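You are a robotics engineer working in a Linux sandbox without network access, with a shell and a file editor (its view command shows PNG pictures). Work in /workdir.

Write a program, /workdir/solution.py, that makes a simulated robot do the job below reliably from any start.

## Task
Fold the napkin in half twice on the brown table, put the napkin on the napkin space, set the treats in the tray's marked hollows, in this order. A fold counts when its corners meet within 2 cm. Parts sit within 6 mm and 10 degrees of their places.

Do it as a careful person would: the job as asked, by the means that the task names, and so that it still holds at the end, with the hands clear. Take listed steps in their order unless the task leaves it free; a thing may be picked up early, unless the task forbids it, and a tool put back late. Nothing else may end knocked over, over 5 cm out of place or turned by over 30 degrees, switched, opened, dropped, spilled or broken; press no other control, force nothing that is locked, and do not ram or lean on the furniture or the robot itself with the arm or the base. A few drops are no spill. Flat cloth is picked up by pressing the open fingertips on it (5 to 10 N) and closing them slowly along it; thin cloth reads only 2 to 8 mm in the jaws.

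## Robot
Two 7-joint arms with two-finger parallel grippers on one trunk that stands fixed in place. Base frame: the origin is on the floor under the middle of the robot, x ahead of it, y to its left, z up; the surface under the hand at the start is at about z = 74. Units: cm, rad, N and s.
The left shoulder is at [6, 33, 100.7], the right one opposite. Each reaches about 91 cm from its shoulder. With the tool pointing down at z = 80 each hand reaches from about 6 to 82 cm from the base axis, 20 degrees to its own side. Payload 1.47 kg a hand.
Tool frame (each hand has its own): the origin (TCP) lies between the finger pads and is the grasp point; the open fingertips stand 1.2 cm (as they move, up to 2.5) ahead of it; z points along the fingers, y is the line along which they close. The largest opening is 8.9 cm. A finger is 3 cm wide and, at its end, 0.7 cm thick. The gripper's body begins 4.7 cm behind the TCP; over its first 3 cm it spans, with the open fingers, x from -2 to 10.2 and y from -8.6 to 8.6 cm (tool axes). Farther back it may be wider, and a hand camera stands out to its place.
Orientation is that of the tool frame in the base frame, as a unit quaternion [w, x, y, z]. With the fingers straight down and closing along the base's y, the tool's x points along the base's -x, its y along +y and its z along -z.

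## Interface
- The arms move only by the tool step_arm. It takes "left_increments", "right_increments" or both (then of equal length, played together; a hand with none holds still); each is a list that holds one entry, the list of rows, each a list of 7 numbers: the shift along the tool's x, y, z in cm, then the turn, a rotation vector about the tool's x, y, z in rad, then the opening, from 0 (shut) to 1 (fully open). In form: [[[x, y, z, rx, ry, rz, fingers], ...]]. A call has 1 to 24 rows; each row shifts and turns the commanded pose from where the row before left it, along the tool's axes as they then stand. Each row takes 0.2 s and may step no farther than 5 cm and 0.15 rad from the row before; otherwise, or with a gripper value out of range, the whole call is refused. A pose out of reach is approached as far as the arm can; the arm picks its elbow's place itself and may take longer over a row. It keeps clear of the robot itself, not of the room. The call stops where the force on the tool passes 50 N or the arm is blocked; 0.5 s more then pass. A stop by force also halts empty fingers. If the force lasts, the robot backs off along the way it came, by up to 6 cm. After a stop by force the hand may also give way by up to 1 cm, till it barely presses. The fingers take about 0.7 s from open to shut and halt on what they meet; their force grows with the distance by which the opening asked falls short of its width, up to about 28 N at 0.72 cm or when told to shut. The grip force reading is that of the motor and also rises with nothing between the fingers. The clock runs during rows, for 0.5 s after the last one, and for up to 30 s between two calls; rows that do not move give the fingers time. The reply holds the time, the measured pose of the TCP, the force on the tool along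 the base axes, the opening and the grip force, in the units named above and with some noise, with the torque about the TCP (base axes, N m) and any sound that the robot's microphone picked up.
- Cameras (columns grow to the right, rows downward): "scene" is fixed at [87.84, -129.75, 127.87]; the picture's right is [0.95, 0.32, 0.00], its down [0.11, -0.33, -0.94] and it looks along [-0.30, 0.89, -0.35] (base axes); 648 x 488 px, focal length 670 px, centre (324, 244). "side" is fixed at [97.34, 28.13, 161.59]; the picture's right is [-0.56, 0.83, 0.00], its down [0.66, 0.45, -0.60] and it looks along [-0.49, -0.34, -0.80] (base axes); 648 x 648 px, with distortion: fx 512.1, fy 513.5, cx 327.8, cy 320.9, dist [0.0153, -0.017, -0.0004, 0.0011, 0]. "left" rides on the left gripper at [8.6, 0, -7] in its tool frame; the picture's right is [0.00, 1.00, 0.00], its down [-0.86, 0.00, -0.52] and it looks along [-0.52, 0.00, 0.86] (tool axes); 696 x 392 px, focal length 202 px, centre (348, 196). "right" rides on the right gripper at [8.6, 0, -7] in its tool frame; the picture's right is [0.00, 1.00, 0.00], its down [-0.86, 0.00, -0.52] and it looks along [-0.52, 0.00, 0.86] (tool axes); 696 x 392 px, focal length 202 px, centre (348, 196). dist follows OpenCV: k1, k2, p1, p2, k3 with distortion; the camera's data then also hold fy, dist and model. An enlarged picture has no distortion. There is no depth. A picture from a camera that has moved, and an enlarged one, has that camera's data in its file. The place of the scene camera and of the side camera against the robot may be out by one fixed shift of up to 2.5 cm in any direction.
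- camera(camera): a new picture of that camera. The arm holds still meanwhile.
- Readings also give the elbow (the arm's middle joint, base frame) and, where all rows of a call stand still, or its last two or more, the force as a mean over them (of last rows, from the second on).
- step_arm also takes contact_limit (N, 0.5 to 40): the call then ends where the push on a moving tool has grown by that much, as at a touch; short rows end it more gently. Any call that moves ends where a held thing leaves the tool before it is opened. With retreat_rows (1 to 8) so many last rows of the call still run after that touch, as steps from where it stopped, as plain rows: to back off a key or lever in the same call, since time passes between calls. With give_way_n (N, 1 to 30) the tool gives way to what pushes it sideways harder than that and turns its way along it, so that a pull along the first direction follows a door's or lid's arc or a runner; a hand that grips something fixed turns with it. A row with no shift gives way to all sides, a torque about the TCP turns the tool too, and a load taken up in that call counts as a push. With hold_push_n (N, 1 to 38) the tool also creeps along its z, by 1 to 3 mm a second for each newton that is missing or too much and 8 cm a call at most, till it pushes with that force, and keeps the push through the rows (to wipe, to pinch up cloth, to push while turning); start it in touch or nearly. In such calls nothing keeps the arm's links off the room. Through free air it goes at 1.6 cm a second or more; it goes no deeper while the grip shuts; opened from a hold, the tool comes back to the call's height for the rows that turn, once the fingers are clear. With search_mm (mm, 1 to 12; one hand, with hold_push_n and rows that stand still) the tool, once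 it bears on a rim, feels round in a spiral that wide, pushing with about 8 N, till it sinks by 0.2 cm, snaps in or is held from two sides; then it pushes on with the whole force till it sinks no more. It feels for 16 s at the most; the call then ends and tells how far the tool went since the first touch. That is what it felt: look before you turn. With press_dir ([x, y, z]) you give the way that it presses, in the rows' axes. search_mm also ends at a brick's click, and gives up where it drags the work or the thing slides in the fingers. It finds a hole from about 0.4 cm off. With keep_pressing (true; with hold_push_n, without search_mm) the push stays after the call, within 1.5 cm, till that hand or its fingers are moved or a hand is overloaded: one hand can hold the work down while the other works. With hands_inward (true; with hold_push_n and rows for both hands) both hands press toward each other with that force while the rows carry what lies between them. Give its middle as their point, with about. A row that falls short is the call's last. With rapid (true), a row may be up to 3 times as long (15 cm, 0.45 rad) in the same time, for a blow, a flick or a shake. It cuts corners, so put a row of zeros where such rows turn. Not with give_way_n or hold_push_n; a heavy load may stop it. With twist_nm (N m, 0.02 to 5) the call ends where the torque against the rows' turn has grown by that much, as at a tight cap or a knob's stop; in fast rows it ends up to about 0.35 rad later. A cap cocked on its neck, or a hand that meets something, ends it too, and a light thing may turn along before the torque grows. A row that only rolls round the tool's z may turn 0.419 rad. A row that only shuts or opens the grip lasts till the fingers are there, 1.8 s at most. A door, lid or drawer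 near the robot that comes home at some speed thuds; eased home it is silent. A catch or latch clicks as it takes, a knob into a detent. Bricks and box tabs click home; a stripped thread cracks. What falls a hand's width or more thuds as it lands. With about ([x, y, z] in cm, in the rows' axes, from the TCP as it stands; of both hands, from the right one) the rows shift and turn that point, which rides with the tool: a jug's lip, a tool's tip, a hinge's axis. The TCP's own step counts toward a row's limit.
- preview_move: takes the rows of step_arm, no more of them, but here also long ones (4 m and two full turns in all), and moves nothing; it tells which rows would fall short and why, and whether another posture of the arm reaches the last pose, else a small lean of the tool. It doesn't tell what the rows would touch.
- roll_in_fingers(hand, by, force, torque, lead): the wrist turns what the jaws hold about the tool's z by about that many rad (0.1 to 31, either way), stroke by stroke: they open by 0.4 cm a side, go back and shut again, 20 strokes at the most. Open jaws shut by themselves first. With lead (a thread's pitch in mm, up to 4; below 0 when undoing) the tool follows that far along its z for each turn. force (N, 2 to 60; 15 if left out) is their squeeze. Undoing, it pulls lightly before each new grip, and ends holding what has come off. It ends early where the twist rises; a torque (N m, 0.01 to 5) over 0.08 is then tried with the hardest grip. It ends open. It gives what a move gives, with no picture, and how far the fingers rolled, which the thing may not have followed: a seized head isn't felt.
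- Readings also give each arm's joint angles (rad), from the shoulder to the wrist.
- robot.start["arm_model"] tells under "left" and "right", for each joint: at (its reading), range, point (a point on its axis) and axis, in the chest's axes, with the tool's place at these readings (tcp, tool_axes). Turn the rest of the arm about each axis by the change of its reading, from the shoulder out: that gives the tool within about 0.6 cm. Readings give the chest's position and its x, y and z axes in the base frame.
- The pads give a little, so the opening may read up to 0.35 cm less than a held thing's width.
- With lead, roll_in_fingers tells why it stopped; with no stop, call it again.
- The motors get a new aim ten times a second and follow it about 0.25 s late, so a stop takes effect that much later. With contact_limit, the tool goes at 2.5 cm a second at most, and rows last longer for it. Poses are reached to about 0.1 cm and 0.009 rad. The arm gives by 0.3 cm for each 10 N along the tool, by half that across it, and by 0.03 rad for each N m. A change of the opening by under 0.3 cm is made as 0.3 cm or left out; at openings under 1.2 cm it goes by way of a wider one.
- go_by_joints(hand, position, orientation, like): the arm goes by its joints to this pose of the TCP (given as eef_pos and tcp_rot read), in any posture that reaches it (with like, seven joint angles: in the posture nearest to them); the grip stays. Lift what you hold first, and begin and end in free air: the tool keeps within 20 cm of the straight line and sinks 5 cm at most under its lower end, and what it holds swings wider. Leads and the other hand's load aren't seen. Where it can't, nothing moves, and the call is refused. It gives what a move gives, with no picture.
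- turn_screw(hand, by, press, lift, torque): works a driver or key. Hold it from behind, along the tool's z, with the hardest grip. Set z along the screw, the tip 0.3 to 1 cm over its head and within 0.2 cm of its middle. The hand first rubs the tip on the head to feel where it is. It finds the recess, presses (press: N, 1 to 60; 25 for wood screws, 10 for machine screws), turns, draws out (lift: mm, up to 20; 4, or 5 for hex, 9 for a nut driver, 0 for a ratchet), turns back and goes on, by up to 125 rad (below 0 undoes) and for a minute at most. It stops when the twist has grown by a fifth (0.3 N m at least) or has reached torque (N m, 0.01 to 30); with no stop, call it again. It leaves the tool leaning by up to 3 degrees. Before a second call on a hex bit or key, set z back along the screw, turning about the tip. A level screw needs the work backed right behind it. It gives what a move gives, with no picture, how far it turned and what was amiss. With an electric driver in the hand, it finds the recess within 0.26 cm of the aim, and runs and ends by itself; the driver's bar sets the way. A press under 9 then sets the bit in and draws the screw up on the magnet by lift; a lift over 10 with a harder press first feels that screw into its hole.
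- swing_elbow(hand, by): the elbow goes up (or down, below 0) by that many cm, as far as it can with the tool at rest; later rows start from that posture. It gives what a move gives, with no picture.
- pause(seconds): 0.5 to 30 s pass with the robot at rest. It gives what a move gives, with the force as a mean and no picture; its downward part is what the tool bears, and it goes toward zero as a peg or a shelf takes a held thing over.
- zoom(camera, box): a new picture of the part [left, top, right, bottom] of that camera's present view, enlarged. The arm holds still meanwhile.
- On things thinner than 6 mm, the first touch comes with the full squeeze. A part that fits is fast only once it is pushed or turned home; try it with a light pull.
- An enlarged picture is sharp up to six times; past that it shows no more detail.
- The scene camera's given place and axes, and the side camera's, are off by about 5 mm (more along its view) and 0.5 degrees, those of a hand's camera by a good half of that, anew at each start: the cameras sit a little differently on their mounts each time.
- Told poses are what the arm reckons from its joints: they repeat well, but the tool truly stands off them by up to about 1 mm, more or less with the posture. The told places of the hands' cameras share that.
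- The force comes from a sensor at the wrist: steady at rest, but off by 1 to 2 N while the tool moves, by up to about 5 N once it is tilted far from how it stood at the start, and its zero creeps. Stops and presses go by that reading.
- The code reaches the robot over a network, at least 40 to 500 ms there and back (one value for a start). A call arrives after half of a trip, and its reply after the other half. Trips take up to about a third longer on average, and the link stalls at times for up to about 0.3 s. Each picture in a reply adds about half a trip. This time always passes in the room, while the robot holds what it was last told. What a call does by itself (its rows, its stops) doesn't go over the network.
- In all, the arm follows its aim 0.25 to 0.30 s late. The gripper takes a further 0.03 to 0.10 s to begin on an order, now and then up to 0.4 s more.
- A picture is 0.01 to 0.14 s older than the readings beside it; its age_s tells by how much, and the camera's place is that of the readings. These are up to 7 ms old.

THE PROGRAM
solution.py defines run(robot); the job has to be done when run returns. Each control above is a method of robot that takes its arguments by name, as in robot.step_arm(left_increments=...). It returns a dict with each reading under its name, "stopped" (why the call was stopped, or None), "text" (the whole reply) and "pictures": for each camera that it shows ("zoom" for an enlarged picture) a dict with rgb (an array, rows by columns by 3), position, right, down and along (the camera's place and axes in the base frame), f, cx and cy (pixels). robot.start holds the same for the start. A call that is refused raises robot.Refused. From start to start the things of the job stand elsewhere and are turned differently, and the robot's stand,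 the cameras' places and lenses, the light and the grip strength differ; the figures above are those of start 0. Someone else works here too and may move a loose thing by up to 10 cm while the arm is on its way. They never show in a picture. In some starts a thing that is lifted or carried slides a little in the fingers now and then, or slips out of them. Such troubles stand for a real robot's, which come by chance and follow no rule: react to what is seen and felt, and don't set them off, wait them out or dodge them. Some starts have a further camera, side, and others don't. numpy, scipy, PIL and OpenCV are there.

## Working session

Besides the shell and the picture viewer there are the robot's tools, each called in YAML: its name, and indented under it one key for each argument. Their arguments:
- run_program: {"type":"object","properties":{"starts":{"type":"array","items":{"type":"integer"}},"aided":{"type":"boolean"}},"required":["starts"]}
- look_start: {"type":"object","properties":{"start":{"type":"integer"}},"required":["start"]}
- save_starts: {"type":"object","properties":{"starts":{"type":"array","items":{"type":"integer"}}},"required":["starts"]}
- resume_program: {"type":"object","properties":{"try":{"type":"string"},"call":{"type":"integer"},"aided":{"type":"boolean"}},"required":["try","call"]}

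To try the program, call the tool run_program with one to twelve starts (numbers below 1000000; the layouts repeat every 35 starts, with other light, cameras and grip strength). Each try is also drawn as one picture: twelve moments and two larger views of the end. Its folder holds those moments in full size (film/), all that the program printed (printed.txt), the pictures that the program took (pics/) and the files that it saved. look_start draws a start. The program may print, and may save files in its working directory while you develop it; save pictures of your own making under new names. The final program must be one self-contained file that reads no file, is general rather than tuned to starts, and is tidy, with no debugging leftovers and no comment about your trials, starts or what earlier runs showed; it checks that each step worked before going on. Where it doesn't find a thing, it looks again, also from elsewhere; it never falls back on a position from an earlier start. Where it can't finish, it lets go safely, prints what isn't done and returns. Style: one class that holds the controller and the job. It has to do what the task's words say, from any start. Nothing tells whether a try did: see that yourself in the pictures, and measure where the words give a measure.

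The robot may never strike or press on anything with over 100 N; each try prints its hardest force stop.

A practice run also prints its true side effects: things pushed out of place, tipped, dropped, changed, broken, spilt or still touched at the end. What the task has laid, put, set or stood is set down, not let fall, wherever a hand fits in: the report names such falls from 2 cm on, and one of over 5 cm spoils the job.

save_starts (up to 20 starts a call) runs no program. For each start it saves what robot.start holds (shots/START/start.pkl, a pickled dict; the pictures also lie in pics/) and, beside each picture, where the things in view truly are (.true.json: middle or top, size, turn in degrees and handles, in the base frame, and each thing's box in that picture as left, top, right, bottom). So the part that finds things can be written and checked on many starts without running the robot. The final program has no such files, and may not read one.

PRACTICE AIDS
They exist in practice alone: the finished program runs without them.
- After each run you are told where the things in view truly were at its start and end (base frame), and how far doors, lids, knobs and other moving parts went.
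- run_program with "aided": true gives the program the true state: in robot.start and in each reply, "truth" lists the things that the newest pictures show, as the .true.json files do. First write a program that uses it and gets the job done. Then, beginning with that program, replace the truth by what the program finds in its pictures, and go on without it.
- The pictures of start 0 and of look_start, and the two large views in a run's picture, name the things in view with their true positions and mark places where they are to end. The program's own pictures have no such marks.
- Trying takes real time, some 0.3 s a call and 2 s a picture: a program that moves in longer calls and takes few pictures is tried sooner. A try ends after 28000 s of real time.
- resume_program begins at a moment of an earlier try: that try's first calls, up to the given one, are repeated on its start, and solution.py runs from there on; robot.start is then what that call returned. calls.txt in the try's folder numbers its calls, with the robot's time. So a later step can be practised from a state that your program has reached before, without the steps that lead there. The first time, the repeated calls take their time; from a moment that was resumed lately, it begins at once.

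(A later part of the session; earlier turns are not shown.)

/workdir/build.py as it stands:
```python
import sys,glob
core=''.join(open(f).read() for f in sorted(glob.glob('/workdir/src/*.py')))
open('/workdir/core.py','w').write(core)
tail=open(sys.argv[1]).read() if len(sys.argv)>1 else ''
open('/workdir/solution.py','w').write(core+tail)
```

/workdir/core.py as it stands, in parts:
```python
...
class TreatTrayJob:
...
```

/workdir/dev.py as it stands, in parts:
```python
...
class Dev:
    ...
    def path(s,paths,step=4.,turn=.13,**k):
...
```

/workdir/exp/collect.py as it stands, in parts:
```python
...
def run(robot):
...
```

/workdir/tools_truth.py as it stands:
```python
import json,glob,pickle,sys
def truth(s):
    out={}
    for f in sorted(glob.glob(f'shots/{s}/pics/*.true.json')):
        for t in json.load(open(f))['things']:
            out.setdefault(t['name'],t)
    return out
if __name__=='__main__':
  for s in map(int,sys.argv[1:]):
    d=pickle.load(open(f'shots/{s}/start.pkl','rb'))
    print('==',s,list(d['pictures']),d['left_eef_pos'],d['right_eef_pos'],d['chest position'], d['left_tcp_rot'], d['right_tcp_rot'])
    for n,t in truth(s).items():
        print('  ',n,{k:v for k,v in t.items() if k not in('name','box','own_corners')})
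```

run_program:
  starts: [0,1,2,3,4,5,6,7,8,10,11,12]
  aided: true

```text
start 0: the program crashed; ended at 42 s after 26 calls; force stops 0; side effects: none; picture: runs/018_start0/film.png
truly, at the start (base frame, cm): napkin middle [50.6, 17.4, 74.2], its own corners [[34.8, 33.3, 74.0], [34.2, 2.1, 74.0], [66.2, 1.2, 74.1], [66.8, 33.1, 74.0]], 100% lying open; brown table top [66.0, -5.0, 74.0], turned -90.0 degrees; napkin space top [47.1, -22.0, 74.8], turned -94.0 degrees; wooden treat tray middle [46.5, -31.1, 74.9], turned -94.0 degrees; small milk bottle middle [65.8, -58.3, 79.2], turned 145.0 degrees; mince pie middle [78.4, -30.0, 75.4], turned -69.0 degrees; small orange middle [68.8, -30.2, 76.2], turned 134.0 degrees; small apple middle [78.0, -13.7, 76.4], turned -91.0 degrees; carrot middle [64.8, -11.9, 75.1], turned 25.0 degrees
truly, at the end (base frame, cm): napkin middle [50.6, 17.4, 74.2], its own corners [[34.8, 33.3, 74.0], [34.2, 2.1, 74.0], [66.2, 1.2, 74.1], [66.8, 33.1, 74.0]], 100% lying open; brown table top [66.0, -5.0, 74.0], turned -90.0 degrees; napkin space top [47.1, -22.0, 74.8], turned -94.0 degrees; wooden treat tray middle [46.5, -31.1, 74.9], turned -94.0 degrees; small milk bottle middle [65.8, -58.3, 79.2], turned 145.0 degrees; mince pie middle [78.4, -30.0, 75.4], turned -69.0 degrees; small orange middle [68.8, -30.2, 76.2], turned 134.0 degrees; small apple middle [78.0, -13.7, 76.4], turned -91.0 degrees; carrot middle [64.8, -11.9, 75.1], turned 25.0 degrees; white greeting card middle [92.0, -51.0, 79.3], turned -106.0 degrees
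Traceback (most recent call last):
  File "solution.py", line 244, in run
    for n in T:
             ^
RuntimeError: dictionary changed size during iteration

start 1: the program crashed; ended at 51 s after 30 calls; force stops 0; side effects: none; picture: runs/018_start1/film.png
truly, at the start (base frame, cm): napkin middle [60.2, 21.5, 74.2], its own corners [[44.1, 37.1, 74.0], [44.1, 6.0, 74.0], [76.0, 5.5, 74.1], [76.1, 37.5, 74.0]], 100% lying open; brown table top [66.0, 0.0, 74.0], turned -90.0 degrees; napkin space top [48.7, -19.2, 74.8], turned -96.0 degrees; wooden treat tray middle [47.8, -28.3, 74.9], turned -96.0 degrees; small milk bottle middle [67.2, -15.9, 79.2], turned 75.0 degrees; mince pie middle [55.4, 0.3, 75.4], turned 78.0 degrees; small orange middle [66.8, -49.7, 76.2], turned 23.0 degrees; small apple middle [85.3, -27.4, 76.4], turned -6.0 degrees; carrot middle [74.0, -5.0, 75.1], turned 7.0 degrees
truly, at the end (base frame, cm): napkin middle [60.2, 21.5, 74.2], its own corners [[44.1, 37.1, 74.0], [44.1, 6.0, 74.0], [76.0, 5.5, 74.1], [76.1, 37.5, 74.0]], 100% lying open; brown table top [66.0, 0.0, 74.0], turned -90.0 degrees; napkin space top [48.7, -19.2, 74.8], turned -96.0 degrees; wooden treat tray middle [47.8, -28.3, 74.9], turned -96.0 degrees; small milk bottle middle [67.2, -15.9, 79.2], turned 75.0 degrees; mince pie middle [55.4, 0.3, 75.4], turned 78.0 degrees; small orange middle [66.8, -49.7, 76.2], turned 23.0 degrees; small apple middle [85.3, -27.4, 76.4], turned -6.0 degrees; carrot middle [74.0, -5.0, 75.1], turned 7.0 degrees; white greeting card middle [92.0, -46.0, 79.3], turned -106.0 degrees
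Traceback (most recent call last):
  File "solution.py", line 244, in run
    for n in T:
             ^
RuntimeError: dictionary changed size during iteration

start 2: the program crashed; ended at 44 s after 28 calls; force stops 0; side effects: none; picture: runs/018_start2/film.png
truly, at the start (base frame, cm): napkin middle [47.8, 33.0, 74.2], its own corners [[34.8, 51.2, 74.0], [29.2, 20.7, 74.0], [60.5, 14.4, 74.1], [66.4, 45.8, 74.0]], 100% lying open; brown table top [61.0, 10.0, 74.0], turned -90.0 degrees; napkin space top [41.0, -12.1, 74.8], turned -93.0 degrees; wooden treat tray middle [40.5, -21.2, 74.9], turned -93.0 degrees; small milk bottle middle [46.3, 5.1, 79.2], turned 27.0 degrees; mince pie middle [66.3, -12.5, 75.4], turned 120.0 degrees; small orange middle [61.5, -43.0, 76.2], turned -112.0 degrees; small apple middle [70.4, -28.8, 76.4], turned -165.0 degrees; carrot middle [63.4, -1.3, 75.1], turned 2.0 degrees
truly, at the end (base frame, cm): napkin middle [47.8, 33.0, 74.2], its own corners [[34.8, 51.2, 74.0], [29.2, 20.7, 74.0], [60.5, 14.4, 74.1], [66.4, 45.8, 74.0]], 100% lying open; brown table top [61.0, 10.0, 74.0], turned -90.0 degrees; napkin space top [41.0, -12.1, 74.8], turned -93.0 degrees; wooden treat tray middle [40.5, -21.2, 74.9], turned -93.0 degrees; small milk bottle middle [46.3, 5.1, 79.2], turned 27.0 degrees; mince pie middle [66.3, -12.5, 75.4], turned 120.0 degrees; small orange middle [61.5, -43.0, 76.2], turned -112.0 degrees; small apple middle [70.4, -28.8, 76.4], turned -165.0 degrees; carrot middle [63.4, -1.3, 75.1], turned 2.0 degrees; white greeting card middle [87.0, -36.0, 79.3], turned -106.0 degrees
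Traceback (most recent call last):
  File "solution.py", line 244, in run
    for n in T:
             ^
RuntimeError: dictionary changed size during iteration

start 3: the program crashed; ended at 43 s after 26 calls; force stops 0; side effects: none; picture: runs/018_start3/film.png
truly, at the start (base frame, cm): napkin middle [44.7, 30.1, 74.2], its own corners [[27.3, 44.2, 74.0], [30.0, 13.2, 74.0], [61.9, 15.6, 74.1], [59.2, 47.4, 74.0]], 100% lying open; brown table top [61.0, 5.0, 74.0], turned -90.0 degrees; napkin space top [42.1, -15.2, 74.8], turned -92.0 degrees; wooden treat tray middle [41.8, -24.3, 74.9], turned -92.0 degrees; small milk bottle middle [68.8, -18.4, 79.2], turned 52.0 degrees; mince pie middle [59.8, -11.5, 75.4], turned -129.0 degrees; small orange middle [69.5, -33.1, 76.2], turned 64.0 degrees; small apple middle [73.4, 6.1, 76.4], turned -31.0 degrees; carrot middle [64.9, 1.6, 75.1], turned 8.0 degrees
truly, at the end (base frame, cm): napkin middle [44.7, 30.1, 74.2], its own corners [[27.3, 44.2, 74.0], [30.0, 13.2, 74.0], [61.9, 15.6, 74.1], [59.2, 47.4, 74.0]], 100% lying open; brown table top [61.0, 5.0, 74.0], turned -90.0 degrees; napkin space top [42.1, -15.2, 74.8], turned -92.0 degrees; wooden treat tray middle [41.8, -24.3, 74.9], turned -92.0 degrees; small milk bottle middle [68.8, -18.4, 79.2], turned 52.0 degrees; mince pie middle [59.8, -11.5, 75.4], turned -129.0 degrees; small orange middle [69.5, -33.1, 76.2], turned 64.0 degrees; small apple middle [73.4, 6.1, 76.4], turned -31.0 degrees; carrot middle [64.9, 1.6, 75.1], turned 8.0 degrees; white greeting card middle [87.0, -41.0, 79.3], turned -106.0 degrees
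Traceback (most recent call last):
  File "solution.py", line 244, in run
    for n in T:
             ^
RuntimeError: dictionary changed size during iteration

start 4: the program crashed; ended at 38 s after 26 calls; force stops 0; side effects: none; picture: runs/018_start4/film.png
truly, at the start (base frame, cm): napkin middle [47.6, 19.6, 74.2], its own corners [[37.4, 39.5, 74.0], [27.4, 10.0, 74.0], [57.5, -0.6, 74.1], [67.8, 29.7, 74.0]], 100% lying open; brown table top [61.0, -5.0, 74.0], turned -90.0 degrees; napkin space top [41.6, -18.1, 74.8], turned -90.0 degrees; wooden treat tray middle [41.6, -27.2, 74.9], turned -90.0 degrees; small milk bottle middle [67.2, -25.6, 79.2], turned 177.0 degrees; mince pie middle [73.5, -44.6, 75.4], turned 123.0 degrees; small orange middle [60.3, -48.5, 76.2], turned 57.0 degrees; small apple middle [58.7, -37.7, 76.4], turned -168.0 degrees; carrot middle [69.2, -11.1, 75.1], turned 17.0 degrees; blue greeting card middle [87.0, 7.0, 79.3], turned -81.0 degrees; green greeting card middle [87.0, 23.0, 79.3], turned -96.0 degrees
truly, at the end (base frame, cm): napkin middle [47.6, 19.6, 74.2], its own corners [[37.4, 39.5, 74.0], [27.4, 10.0, 74.0], [57.5, -0.6, 74.1], [67.8, 29.7, 74.0]], 100% lying open; brown table top [61.0, -5.0, 74.0], turned -90.0 degrees; napkin space top [41.6, -18.1, 74.8], turned -90.0 degrees; wooden treat tray middle [41.6, -27.2, 74.9], turned -90.0 degrees; small milk bottle middle [67.2, -25.6, 79.2], turned 177.0 degrees; mince pie middle [73.5, -44.6, 75.4], turned 123.0 degrees; small orange middle [60.3, -48.5, 76.2], turned 57.0 degrees; small apple middle [58.7, -37.7, 76.4], turned -168.0 degrees; carrot middle [69.2, -11.1, 75.1], turned 17.0 degrees; white greeting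 card middle [87.0, -51.0, 79.3], turned -106.0 degrees
Traceback (most recent call last):
  File "solution.py", line 244, in run
    for n in T:
             ^
RuntimeError: dictionary changed size during iteration

start 5: the program crashed; ended at 45 s after 26 calls; force stops 0; side effects: none; picture: runs/018_start5/film.png
truly, at the start (base frame, cm): napkin middle [58.3, 21.1, 74.2], its own corners [[47.5, 40.7, 74.0], [38.4, 11.0, 74.0], [68.8, 1.2, 74.1], [78.2, 31.7, 74.0]], 100% lying open; brown table top [71.0, -5.0, 74.0], turned -90.0 degrees; napkin space top [52.2, -12.9, 74.8], turned -90.0 degrees; wooden treat tray middle [52.3, -22.0, 74.9], turned -90.0 degrees; small milk bottle middle [65.3, -48.9, 79.2], turned -101.0 degrees; mince pie middle [85.8, -33.3, 75.4], turned -131.0 degrees; small orange middle [77.8, -24.0, 76.2], turned -39.0 degrees; small apple middle [67.6, -60.7, 76.4], turned 44.0 degrees; carrot middle [68.9, -15.4, 75.1], turned -10.0 degrees
truly, at the end (base frame, cm): napkin middle [58.3, 21.1, 74.2], its own corners [[47.5, 40.7, 74.0], [38.4, 11.0, 74.0], [68.8, 1.2, 74.1], [78.2, 31.7, 74.0]], 100% lying open; brown table top [71.0, -5.0, 74.0], turned -90.0 degrees; napkin space top [52.2, -12.9, 74.8], turned -90.0 degrees; wooden treat tray middle [52.3, -22.0, 74.9], turned -90.0 degrees; small milk bottle middle [65.3, -48.9, 79.2], turned -101.0 degrees; mince pie middle [85.8, -33.3, 75.4], turned -131.0 degrees; small orange middle [77.8, -24.0, 76.2], turned -39.0 degrees; small apple middle [67.6, -60.7, 76.4], turned 44.0 degrees; carrot middle [68.9, -15.4, 75.1], turned -10.0 degrees; white greeting card middle [97.0, -51.0, 79.3], turned -106.0 degrees
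Traceback (most recent call last):
  File "solution.py", line 244, in run
    for n in T:
             ^
RuntimeError: dictionary changed size during iteration

start 6: the program crashed; ended at 42 s after 26 calls; force stops 0; side effects: none; picture: runs/018_start6/film.png
truly, at the start (base frame, cm): napkin middle [46.8, 30.6, 74.2], its own corners [[32.1, 47.5, 74.0], [29.4, 16.5, 74.0], [61.3, 13.3, 74.1], [64.0, 45.1, 74.0]], 100% lying open; brown table top [61.0, 5.0, 74.0], turned -90.0 degrees; napkin space top [43.3, -34.4, 74.8], turned 94.0 degrees; wooden treat tray middle [42.7, -25.3, 74.9], turned 94.0 degrees; small milk bottle middle [65.0, -17.1, 79.2], turned -48.0 degrees; mince pie middle [49.6, 4.1, 75.4], turned 103.0 degrees; small orange middle [67.1, -28.0, 76.2], turned 45.0 degrees; small apple middle [72.4, -2.2, 76.4], turned 96.0 degrees; carrot middle [65.1, 0.5, 75.1], turned -9.0 degrees
truly, at the end (base frame, cm): napkin middle [46.8, 30.6, 74.2], its own corners [[32.1, 47.5, 74.0], [29.4, 16.5, 74.0], [61.3, 13.3, 74.1], [64.0, 45.1, 74.0]], 100% lying open; brown table top [61.0, 5.0, 74.0], turned -90.0 degrees; napkin space top [43.3, -34.4, 74.8], turned 94.0 degrees; wooden treat tray middle [42.7, -25.3, 74.9], turned 94.0 degrees; small milk bottle middle [65.0, -17.1, 79.2], turned -48.0 degrees; mince pie middle [49.6, 4.1, 75.4], turned 103.0 degrees; small orange middle [67.1, -28.0, 76.2], turned 45.0 degrees; small apple middle [72.4, -2.2, 76.4], turned 96.0 degrees; carrot middle [65.1, 0.5, 75.1], turned -9.0 degrees; white greeting card middle [87.0, -41.0, 79.3], turned -106.0 degrees
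Traceback (most recent call last):
  File "solution.py", line 244, in run
    for n in T:
             ^
RuntimeError: dictionary changed size during iteration

start 7: the program crashed; ended at 42 s after 26 calls; force stops 0; side effects: none; picture: runs/018_start7/film.png
truly, at the start (base frame, cm): napkin middle [56.4, 20.9, 74.2], its own corners [[35.8, 29.6, 74.0], [47.0, 0.6, 74.0], [77.0, 11.8, 74.1], [65.4, 41.6, 74.0]], 100% lying open; brown table top [66.0, -5.0, 74.0], turned -90.0 degrees; napkin space top [44.4, -21.4, 74.8], turned -87.0 degrees; wooden treat tray middle [44.8, -30.5, 74.9], turned -87.0 degrees; small milk bottle middle [65.6, -55.0, 79.2], turned 137.0 degrees; mince pie middle [64.4, -28.0, 75.4], turned -146.0 degrees; small orange middle [66.1, -45.3, 76.2], turned 88.0 degrees; small apple middle [81.1, -13.1, 76.4], turned 45.0 degrees; carrot middle [69.7, -16.3, 75.1], turned -17.0 degrees
truly, at the end (base frame, cm): napkin middle [56.4, 20.9, 74.2], its own corners [[35.8, 29.6, 74.0], [47.0, 0.6, 74.0], [77.0, 11.8, 74.1], [65.4, 41.6, 74.0]], 100% lying open; brown table top [66.0, -5.0, 74.0], turned -90.0 degrees; napkin space top [44.4, -21.4, 74.8], turned -87.0 degrees; wooden treat tray middle [44.8, -30.5, 74.9], turned -87.0 degrees; small milk bottle middle [65.6, -55.0, 79.2], turned 137.0 degrees; mince pie middle [64.4, -28.0, 75.4], turned -146.0 degrees; small orange middle [66.1, -45.3, 76.2], turned 88.0 degrees; small apple middle [81.1, -13.1, 76.4], turned 45.0 degrees; carrot middle [69.7, -16.3, 75.1], turned -17.0 degrees; white greeting card middle [92.0, -51.0, 79.3], turned -106.0 degrees
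Traceback (most recent call last):
  File "solution.py", line 244, in run
    for n in T:
             ^
RuntimeError: dictionary changed size during iteration

start 8: the program crashed; ended at 44 s after 26 calls; force stops 0; side effects: none; picture: runs/018_start8/film.png
truly, at the start (base frame, cm): napkin middle [52.6, 33.0, 74.2], its own corners [[36.1, 48.1, 74.0], [37.0, 17.0, 74.0], [68.9, 17.5, 74.1], [68.0, 49.4, 74.0]], 100% lying open; brown table top [61.0, 10.0, 74.0], turned -90.0 degrees; napkin space top [41.5, -7.9, 74.8], turned -89.0 degrees; wooden treat tray middle [41.7, -17.0, 74.9], turned -89.0 degrees; small milk bottle middle [73.7, -14.9, 79.2], turned -47.0 degrees; mince pie middle [62.7, -14.3, 75.4], turned -149.0 degrees; small orange middle [74.8, -29.2, 76.2], turned 154.0 degrees; small apple middle [75.5, 5.7, 76.4], turned 9.0 degrees; carrot middle [65.5, -0.8, 75.1], turned 36.0 degrees
truly, at the end (base frame, cm): napkin middle [52.6, 33.0, 74.2], its own corners [[36.1, 48.1, 74.0], [37.0, 17.0, 74.0], [68.9, 17.5, 74.1], [68.0, 49.4, 74.0]], 100% lying open; brown table top [61.0, 10.0, 74.0], turned -90.0 degrees; napkin space top [41.5, -7.9, 74.8], turned -89.0 degrees; wooden treat tray middle [41.7, -17.0, 74.9], turned -89.0 degrees; small milk bottle middle [73.7, -14.9, 79.2], turned -47.0 degrees; mince pie middle [62.7, -14.3, 75.4], turned -149.0 degrees; small orange middle [74.8, -29.2, 76.2], turned 154.0 degrees; small apple middle [75.5, 5.7, 76.4], turned 9.0 degrees; carrot middle [65.5, -0.8, 75.1], turned 36.0 degrees; white greeting card middle [87.0, -36.0, 79.3], turned -106.0 degrees
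Traceback (most recent call last):
  File "solution.py", line 244, in run
    for n in T:
             ^
RuntimeError: dictionary changed size during iteration

start 10: the program crashed; ended at 46 s after 26 calls; force stops 0; side effects: none; picture: runs/018_start10/film.png
truly, at the start (base frame, cm): napkin middle [58.2, 27.3, 74.2], its own corners [[43.1, 43.8, 74.0], [41.2, 12.5, 74.0], [73.1, 10.9, 74.0], [75.1, 42.1, 74.0]], 100% lying open; brown table top [66.0, 5.0, 74.0], turned -90.0 degrees; napkin space top [50.8, -20.9, 74.8], turned -99.0 degrees; wooden treat tray middle [49.4, -29.9, 74.9], turned -99.0 degrees; small milk bottle middle [70.4, -34.9, 79.2], turned 169.0 degrees; mince pie middle [56.3, -0.7, 75.4], turned -111.0 degrees; small orange middle [72.4, -21.4, 76.2], turned -67.0 degrees; small apple middle [69.4, -11.2, 76.4], turned -137.0 degrees; carrot middle [72.3, 5.8, 75.2], turned -1.0 degrees
truly, at the end (base frame, cm): napkin middle [58.2, 27.3, 74.2], its own corners [[43.1, 43.8, 74.0], [41.2, 12.5, 74.0], [73.1, 10.9, 74.0], [75.1, 42.1, 74.0]], 100% lying open; brown table top [66.0, 5.0, 74.0], turned -90.0 degrees; napkin space top [50.8, -20.9, 74.8], turned -99.0 degrees; wooden treat tray middle [49.4, -29.9, 74.9], turned -99.0 degrees; small milk bottle middle [70.4, -34.9, 79.2], turned 169.0 degrees; mince pie middle [56.3, -0.7, 75.4], turned -111.0 degrees; small orange middle [72.4, -21.4, 76.2], turned -67.0 degrees; small apple middle [69.4, -11.2, 76.4], turned -137.0 degrees; carrot middle [72.3, 5.8, 75.2], turned -1.0 degrees; white greeting card middle [92.0, -41.0, 79.3], turned -106.0 degrees
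Traceback (most recent call last):
  File "solution.py", line 244, in run
    for n in T:
             ^
RuntimeError: dictionary changed size during iteration

start 11: the program crashed; ended at 45 s after 26 calls; force stops 0; side effects: none; picture: runs/018_start11/film.png
truly, at the start (base frame, cm): napkin middle [56.3, 29.7, 74.2], its own corners [[45.3, 49.2, 74.0], [36.4, 19.4, 74.0], [67.0, 9.8, 74.1], [76.1, 40.5, 74.0]], 100% lying open; brown table top [66.0, 5.0, 74.0], turned -90.0 degrees; napkin space top [45.8, -17.7, 74.8], turned -88.0 degrees; wooden treat tray middle [46.1, -26.8, 74.9], turned -88.0 degrees; small milk bottle middle [81.0, -18.6, 79.2], turned -36.0 degrees; mince pie middle [52.4, 0.1, 75.4], turned -9.0 degrees; small orange middle [71.7, -27.6, 76.2], turned -61.0 degrees; small apple middle [77.9, -6.8, 76.4], turned 67.0 degrees; carrot middle [67.9, 0.8, 75.1], turned 15.0 degrees
truly, at the end (base frame, cm): napkin middle [56.3, 29.7, 74.2], its own corners [[45.3, 49.2, 74.0], [36.4, 19.4, 74.0], [67.0, 9.8, 74.1], [76.1, 40.5, 74.0]], 100% lying open; brown table top [66.0, 5.0, 74.0], turned -90.0 degrees; napkin space top [45.8, -17.7, 74.8], turned -88.0 degrees; wooden treat tray middle [46.1, -26.8, 74.9], turned -88.0 degrees; small milk bottle middle [81.0, -18.6, 79.2], turned -36.0 degrees; mince pie middle [52.4, 0.1, 75.4], turned -9.0 degrees; small orange middle [71.7, -27.6, 76.2], turned -61.0 degrees; small apple middle [77.9, -6.8, 76.4], turned 67.0 degrees; carrot middle [67.9, 0.8, 75.1], turned 15.0 degrees; white greeting card middle [92.0, -41.0, 79.3], turned -106.0 degrees
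Traceback (most recent call last):
  File "solution.py", line 244, in run
    for n in T:
             ^
RuntimeError: dictionary changed size during iteration

start 12: the program crashed; ended at 41 s after 26 calls; force stops 0; side effects: none; picture: runs/018_start12/film.png
truly, at the start (base frame, cm): napkin middle [48.8, 35.9, 74.2], its own corners [[31.1, 49.6, 74.0], [34.5, 18.6, 74.0], [66.4, 21.8, 74.1], [62.8, 53.5, 74.0]], 100% lying open; brown table top [66.0, 10.0, 74.0], turned -90.0 degrees; napkin space top [44.3, 1.4, 74.8], turned -89.0 degrees; wooden treat tray middle [44.5, -7.8, 74.9], turned -89.0 degrees; small milk bottle middle [81.0, -2.7, 79.2], turned -122.0 degrees; mince pie middle [78.7, -17.0, 75.4], turned -76.0 degrees; small orange middle [61.8, -37.7, 76.2], turned 35.0 degrees; small apple middle [66.8, -17.0, 76.4], turned 43.0 degrees; carrot middle [67.4, -1.9, 75.1], turned 27.0 degrees
truly, at the end (base frame, cm): napkin middle [48.8, 35.9, 74.2], its own corners [[31.1, 49.6, 74.0], [34.5, 18.6, 74.0], [66.4, 21.8, 74.1], [62.8, 53.5, 74.0]], 100% lying open; brown table top [66.0, 10.0, 74.0], turned -90.0 degrees; napkin space top [44.3, 1.4, 74.8], turned -89.0 degrees; wooden treat tray middle [44.5, -7.8, 74.9], turned -89.0 degrees; small milk bottle middle [81.0, -2.7, 79.2], turned -122.0 degrees; mince pie middle [78.7, -17.0, 75.4], turned -76.0 degrees; small orange middle [61.8, -37.7, 76.2], turned 35.0 degrees; small apple middle [66.8, -17.0, 76.4], turned 43.0 degrees; carrot middle [67.4, -1.9, 75.1], turned 27.0 degrees; blue greeting card middle [92.0, 22.0, 79.3], turned -81.0 degrees; white greeting card middle [92.0, -36.0, 79.3], turned -106.0 degrees
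Traceback (most recent call last):
  File "solution.py", line 244, in run
    for n in T:
             ^
RuntimeError: dictionary changed size during iteration
```

```bash
cd /workdir && sed -i 's/    for n in T:/    for n in list(T):/' exp/collect.py && python build.py exp/collect.py
```

```text
(no output)
```

run_program:
  starts: [8]
  aided: true

```text
start 8: the program ran to its end; ended at 51 s after 34 calls; force stops 0; side effects: none; picture: runs/019_start8/film.png
truly, at the start (base frame, cm): napkin middle [52.6, 33.0, 74.2], its own corners [[36.1, 48.1, 74.0], [37.0, 17.0, 74.0], [68.9, 17.5, 74.1], [68.0, 49.4, 74.0]], 100% lying open; brown table top [61.0, 10.0, 74.0], turned -90.0 degrees; napkin space top [41.5, -7.9, 74.8], turned -89.0 degrees; wooden treat tray middle [41.7, -17.0, 74.9], turned -89.0 degrees; small milk bottle middle [73.7, -14.9, 79.2], turned -47.0 degrees; mince pie middle [62.7, -14.3, 75.4], turned -149.0 degrees; small orange middle [74.8, -29.2, 76.2], turned 154.0 degrees; small apple middle [75.5, 5.7, 76.4], turned 9.0 degrees; carrot middle [65.5, -0.8, 75.1], turned 36.0 degrees
truly, at the end (base frame, cm): napkin middle [52.6, 33.0, 74.2], its own corners [[36.1, 48.1, 74.0], [37.0, 17.0, 74.0], [68.9, 17.5, 74.1], [68.0, 49.4, 74.0]], 100% lying open; brown table top [61.0, 10.0, 74.0], turned -90.0 degrees; napkin space top [41.5, -7.9, 74.8], turned -89.0 degrees; wooden treat tray middle [41.7, -17.0, 74.9], turned -89.0 degrees; small milk bottle middle [73.7, -14.9, 79.2], turned -47.0 degrees; mince pie middle [62.7, -14.3, 75.4], turned -149.0 degrees; small orange middle [74.8, -29.2, 76.2], turned 154.0 degrees; small apple middle [75.5, 5.7, 76.4], turned 9.0 degrees; carrot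 middle [65.5, -0.8, 75.1], turned 36.0 degrees; blue greeting card middle [87.0, 22.0, 79.3], turned -81.0 degrees; white greeting card middle [87.0, -36.0, 79.3], turned -106.0 degrees
t 50.8
```

```bash
cd /workdir && cat > data.py <<'E'
import pickle,cv2,numpy as np,importlib,sys
sys.path.insert(0,'/workdir')
import core
def load(run):
    out,T,start=pickle.load(open(run+'/data.pkl','rb'))
    for p in out.values(): p['rgb']=cv2.imdecode(p['rgb'],1)
    class R: pass
    R.start=start
    return core.TreatTrayJob(R),out,T
def sheet(ims,per,name='v/m.png',scale=1):
    ims=list(ims); H=max(i.shape[0] for i in ims); W=max(i.shape[1] for i in ims)
    ims=[np.pad(i if i.ndim==3 else np.dstack([i]*3),((0,H-i.shape[0]),(0,W-i.shape[1]),(0,0))) for i in ims]; ims+=[ims[0]*0]*(-len(ims)%per)
    M=np.vstack([np.hstack(ims[i:i+per]) for i in range(0,len(ims),per)])
    cv2.imwrite(name,cv2.resize(M.clip(0,255).astype('uint8'),None,fx=scale,fy=scale,interpolation=cv2.INTER_AREA)[...,::-1])
E
python -c "
from data import *
j,o,T=load('runs/019_start8'); print(list(o)); sheet([p['rgb'] for p in o.values()],3,scale=.8)
for k,p in o.items(): print(k,round(p['f']),round(p['cx']),round(p['cy']),p['position'],p['along'],np.round(p['q'],1))
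"; ls runs/019_start8 runs/018_start0/pics
```

```text
['survey_left', 'survey_right', 'nap_left0', 'nap_left1', 'nap_left2', 'nap_right0', 'nap_right1', 'nap_right2', 'tray0', 't0_small milk bottle', 't0_mince pie', 't0_small orange', 't0_small apple', 't0_carrot']
survey_left 319 348 310 [ 58.15  20.98 129.85] [-0.2814 -0.001  -0.9595] [ 0.1 -0.2  0.2  1.6 -0.   1.5  0.3]
survey_right 319 348 310 [ 57.93 -31.04 129.93] [-0.2791  0.0014 -0.9603] [-0.  -0.2  0.1  1.6  0.   1.5  0. ]
nap_left0 387 349 344 [ 52.65  33.04 116.09] [ 2.000e-04  2.949e-01 -9.555e-01] [-0.1  0.  -0.2  1.7  0.2  1.5 -1.9]
nap_left1 315 347 306 [ 52.65  32.92 104.14] [-0.2936  0.0035 -0.956 ] [-0.  -0.4  0.   2.5  0.   0.7  0. ]
nap_left2 388 348 344 [ 52.66  32.86 116.12] [ 0.0019 -0.2934 -0.956 ] [ 0.1  0.   0.2  1.7 -0.2  1.5  1.9]
nap_right0 390 319 344 [ 44.18  21.31 113.54] [-0.0528  0.4382 -0.8973] [ 1.2  0.6 -0.   1.1 -0.3  1.2  1.9]
nap_right1 310 346 301 [ 51.28  31.27 104.09] [-0.129  -0.1855 -0.9742] [ 0.8  0.7  0.2  1.2 -0.2  0.9  0.1]
nap_right2 386 372 346 [ 44.31  21.22 113.56] [ 0.4311  0.0961 -0.8972] [ 0.4  0.6  0.6  1.1 -0.1  1.1 -1.7]
tray0 415 346 350 [ 41.6  -17.11 114.84] [-0.2697 -0.1181 -0.9557] [ 0.3 -0.8  0.1  2.5  0.1  1.2 -0.1]
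t0_small milk bottle 424 349 352 [ 73.59 -14.92 107.07] [-0.2836 -0.0772 -0.9559] [ 0.2  0.4  0.1  1.6 -0.1  0.9  0. ]
t0_mince pie 419 345 350 [ 62.54 -14.3  103.39] [-0.2791 -0.0867 -0.9563] [ 0.2  0.1  0.1  2.1 -0.   0.7  0. ]
t0_small orange 410 348 349 [ 74.64 -29.15 104.15] [-0.2926 -0.0179 -0.9561] [ 0.   0.3  0.   1.7 -0.   0.8  0. ]
t0_small apple 410 348 349 [ 75.44   5.63 104.35] [-0.2572 -0.1423 -0.9559] [ 0.4  0.8  0.1  1.  -0.1  1.1  0. ]
t0_carrot 409 347 349 [ 65.34  -0.87 103.06] [-0.2599 -0.1391 -0.9556] [ 0.3  0.3  0.2  1.8 -0.1  0.8  0.1]
runs/018_start0/pics:
000_left.json
000_left.png
000_right.json
000_right.png
000_scene.json
000_scene.png
000_side.json
000_side.png
006_zoom.json
006_zoom.png
007_zoom.json
007_zoom.png
012_zoom.json
012_zoom.png
014_zoom.json
014_zoom.png
017_zoom.json
017_zoom.png
022_zoom.json
022_zoom.png
024_zoom.json
024_zoom.png
027_zoom.json
027_zoom.png
029_zoom.json
029_zoom.png
032_zoom.json
032_zoom.png

runs/019_start8:
calls.txt
data.pkl
film
film.png
pics
printed.txt
solution.py
```

View /workdir/v/m.png

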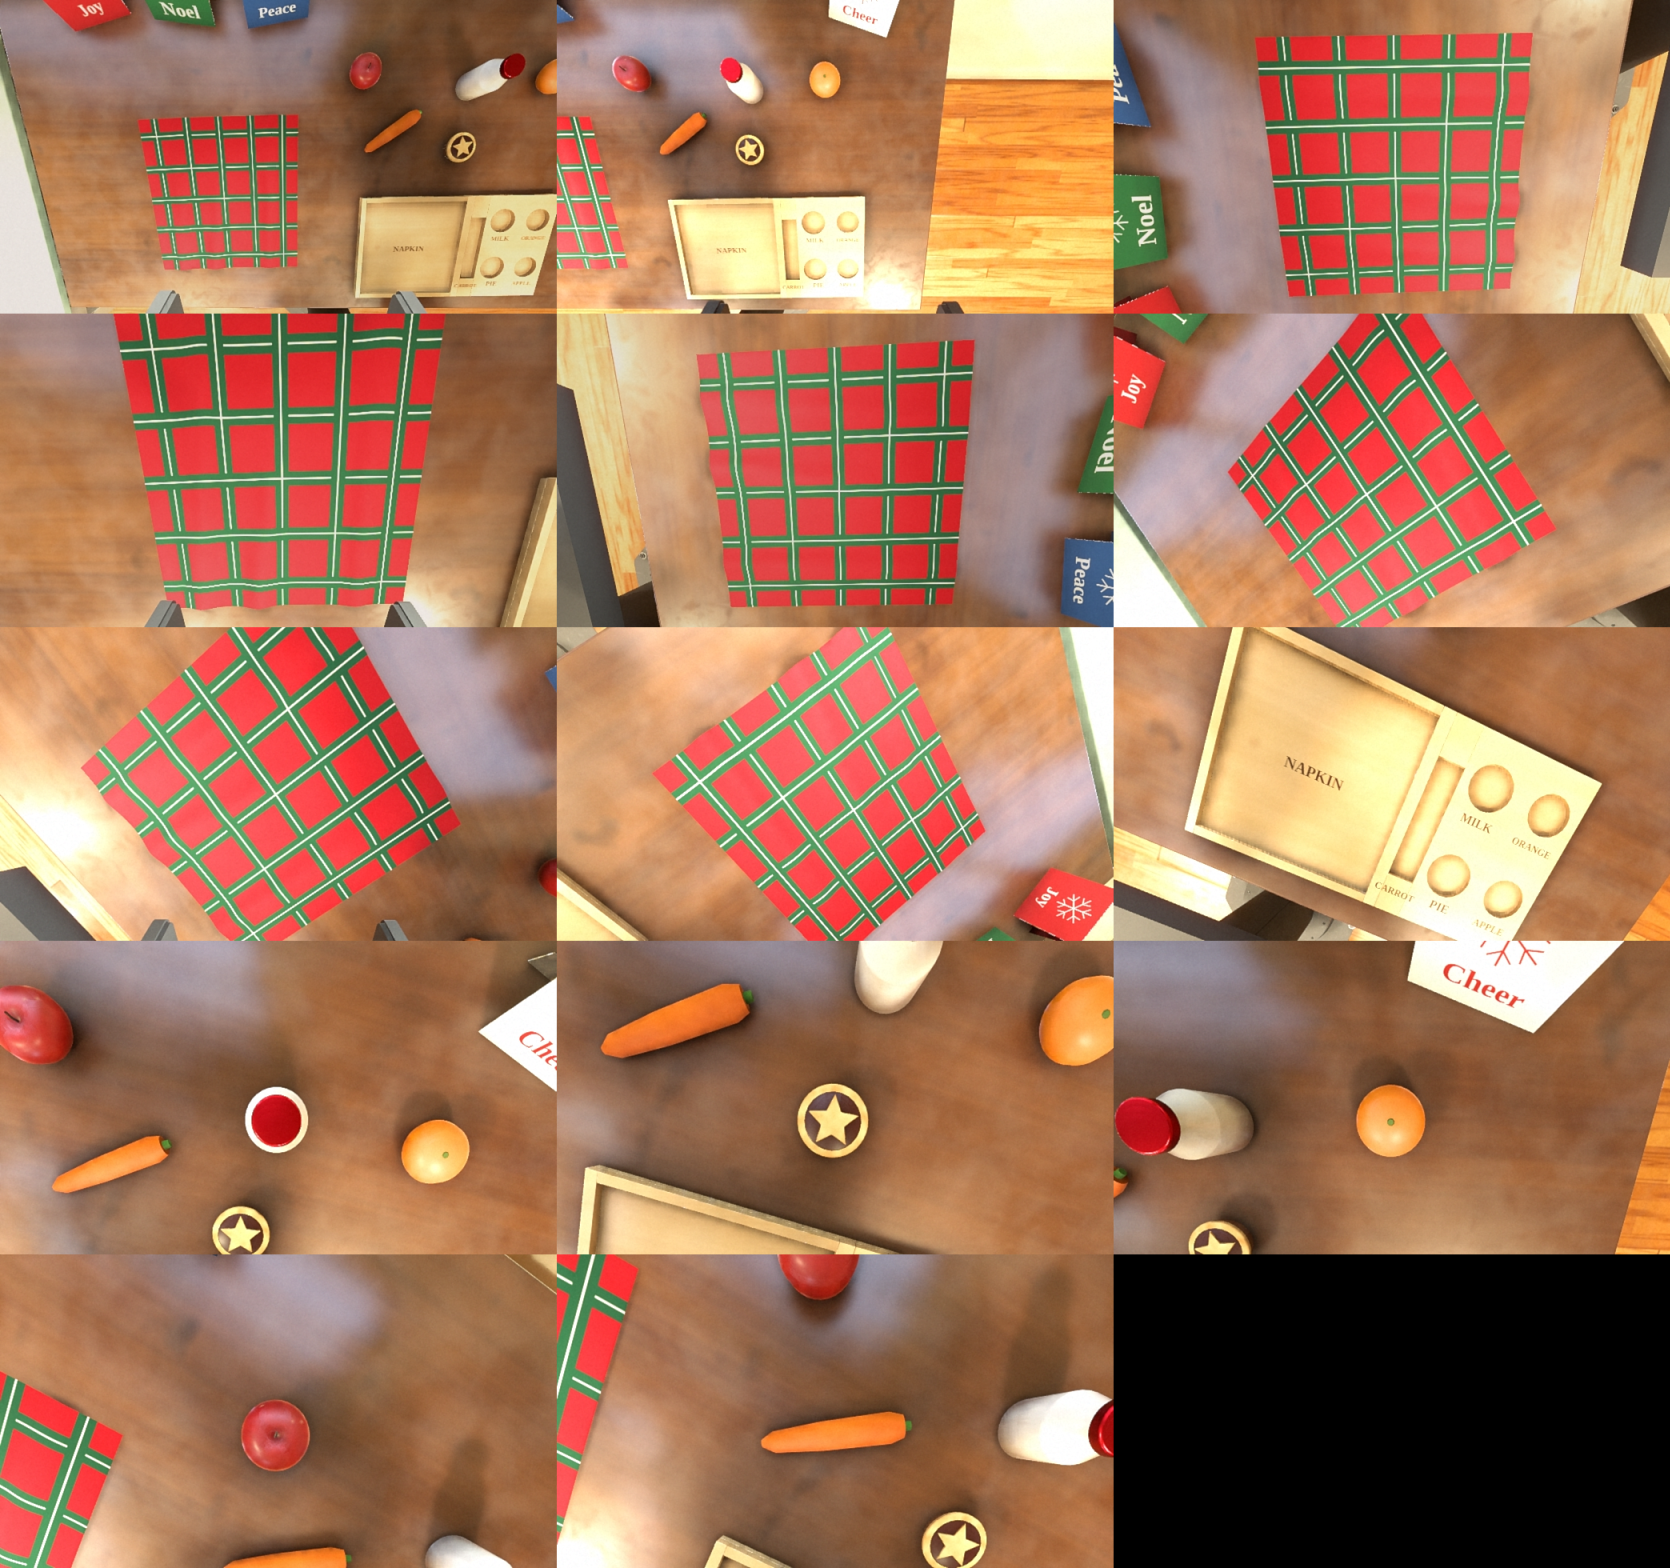

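```bash
cd /workdir && cat runs/018_start0/pics/012_zoom.json; echo; sed -n 1,14p runs/018_start0/calls.txt | cut -c1-160; cat >> data.py <<'E'
import glob,json,re
from tools_truth import truth
def load2(run):
    s=int(run.split('start')[1]); calls={}
    for l in open(run+'/calls.txt'):
        m=re.match(r'\s*(\d+)',l)
        if m: calls[int(m[1])]=l
    pics=[]
    for f in sorted(glob.glob(run+'/pics/*_zoom.json')):
        d=json.load(open(f)); p={k:(np.array(v) if isinstance(v,list) else v) for k,v in d.items()}
        p['rgb']=cv2.imread(f[:-4]+'png')[...,::-1].copy(); p['n']=int(f.split('/')[-1][:3]); pics.append(p)
    class R: pass
    R.start=pickle.load(open('shots/0/start.pkl','rb'))
    return core.TreatTrayJob(R),pics,truth(s%35) if s%35<20 else None
E
python -c "
from data import *
ims=[]
for s in [0,1,2,3,4,5,6,7,10,11,12]:
    j,P,T=load2(f'runs/018_start{s}'); ims+=[P[0]['rgb'],P[1]['rgb']]
sheet(ims,4,scale=.6)"
```

```text
{"position": [50.57, 17.33, 116.13], "right": [-0.9436, 0.3311, -0.0029], "down": [0.3157, 0.9023, 0.2936], "along": [0.0998, 0.2761, -0.956], "f": 393.4, "cx": 349.0, "cy": 345.2, "age_s": 0.042}
1 3.8 s go_by_joints
2 4.8 s step_arm
3 8.7 s go_by_joints
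4 9.7 s step_arm
5 9.7 s zoom
6 9.8 s zoom
7 11.9 s go_by_joints
8 13.7 s step_arm
9 16.9 s go_by_joints
10 16.9 s zoom
11 19.9 s go_by_joints
12 20.0 s zoom
13 23.0 s go_by_joints
14 23.1 s zoom
```

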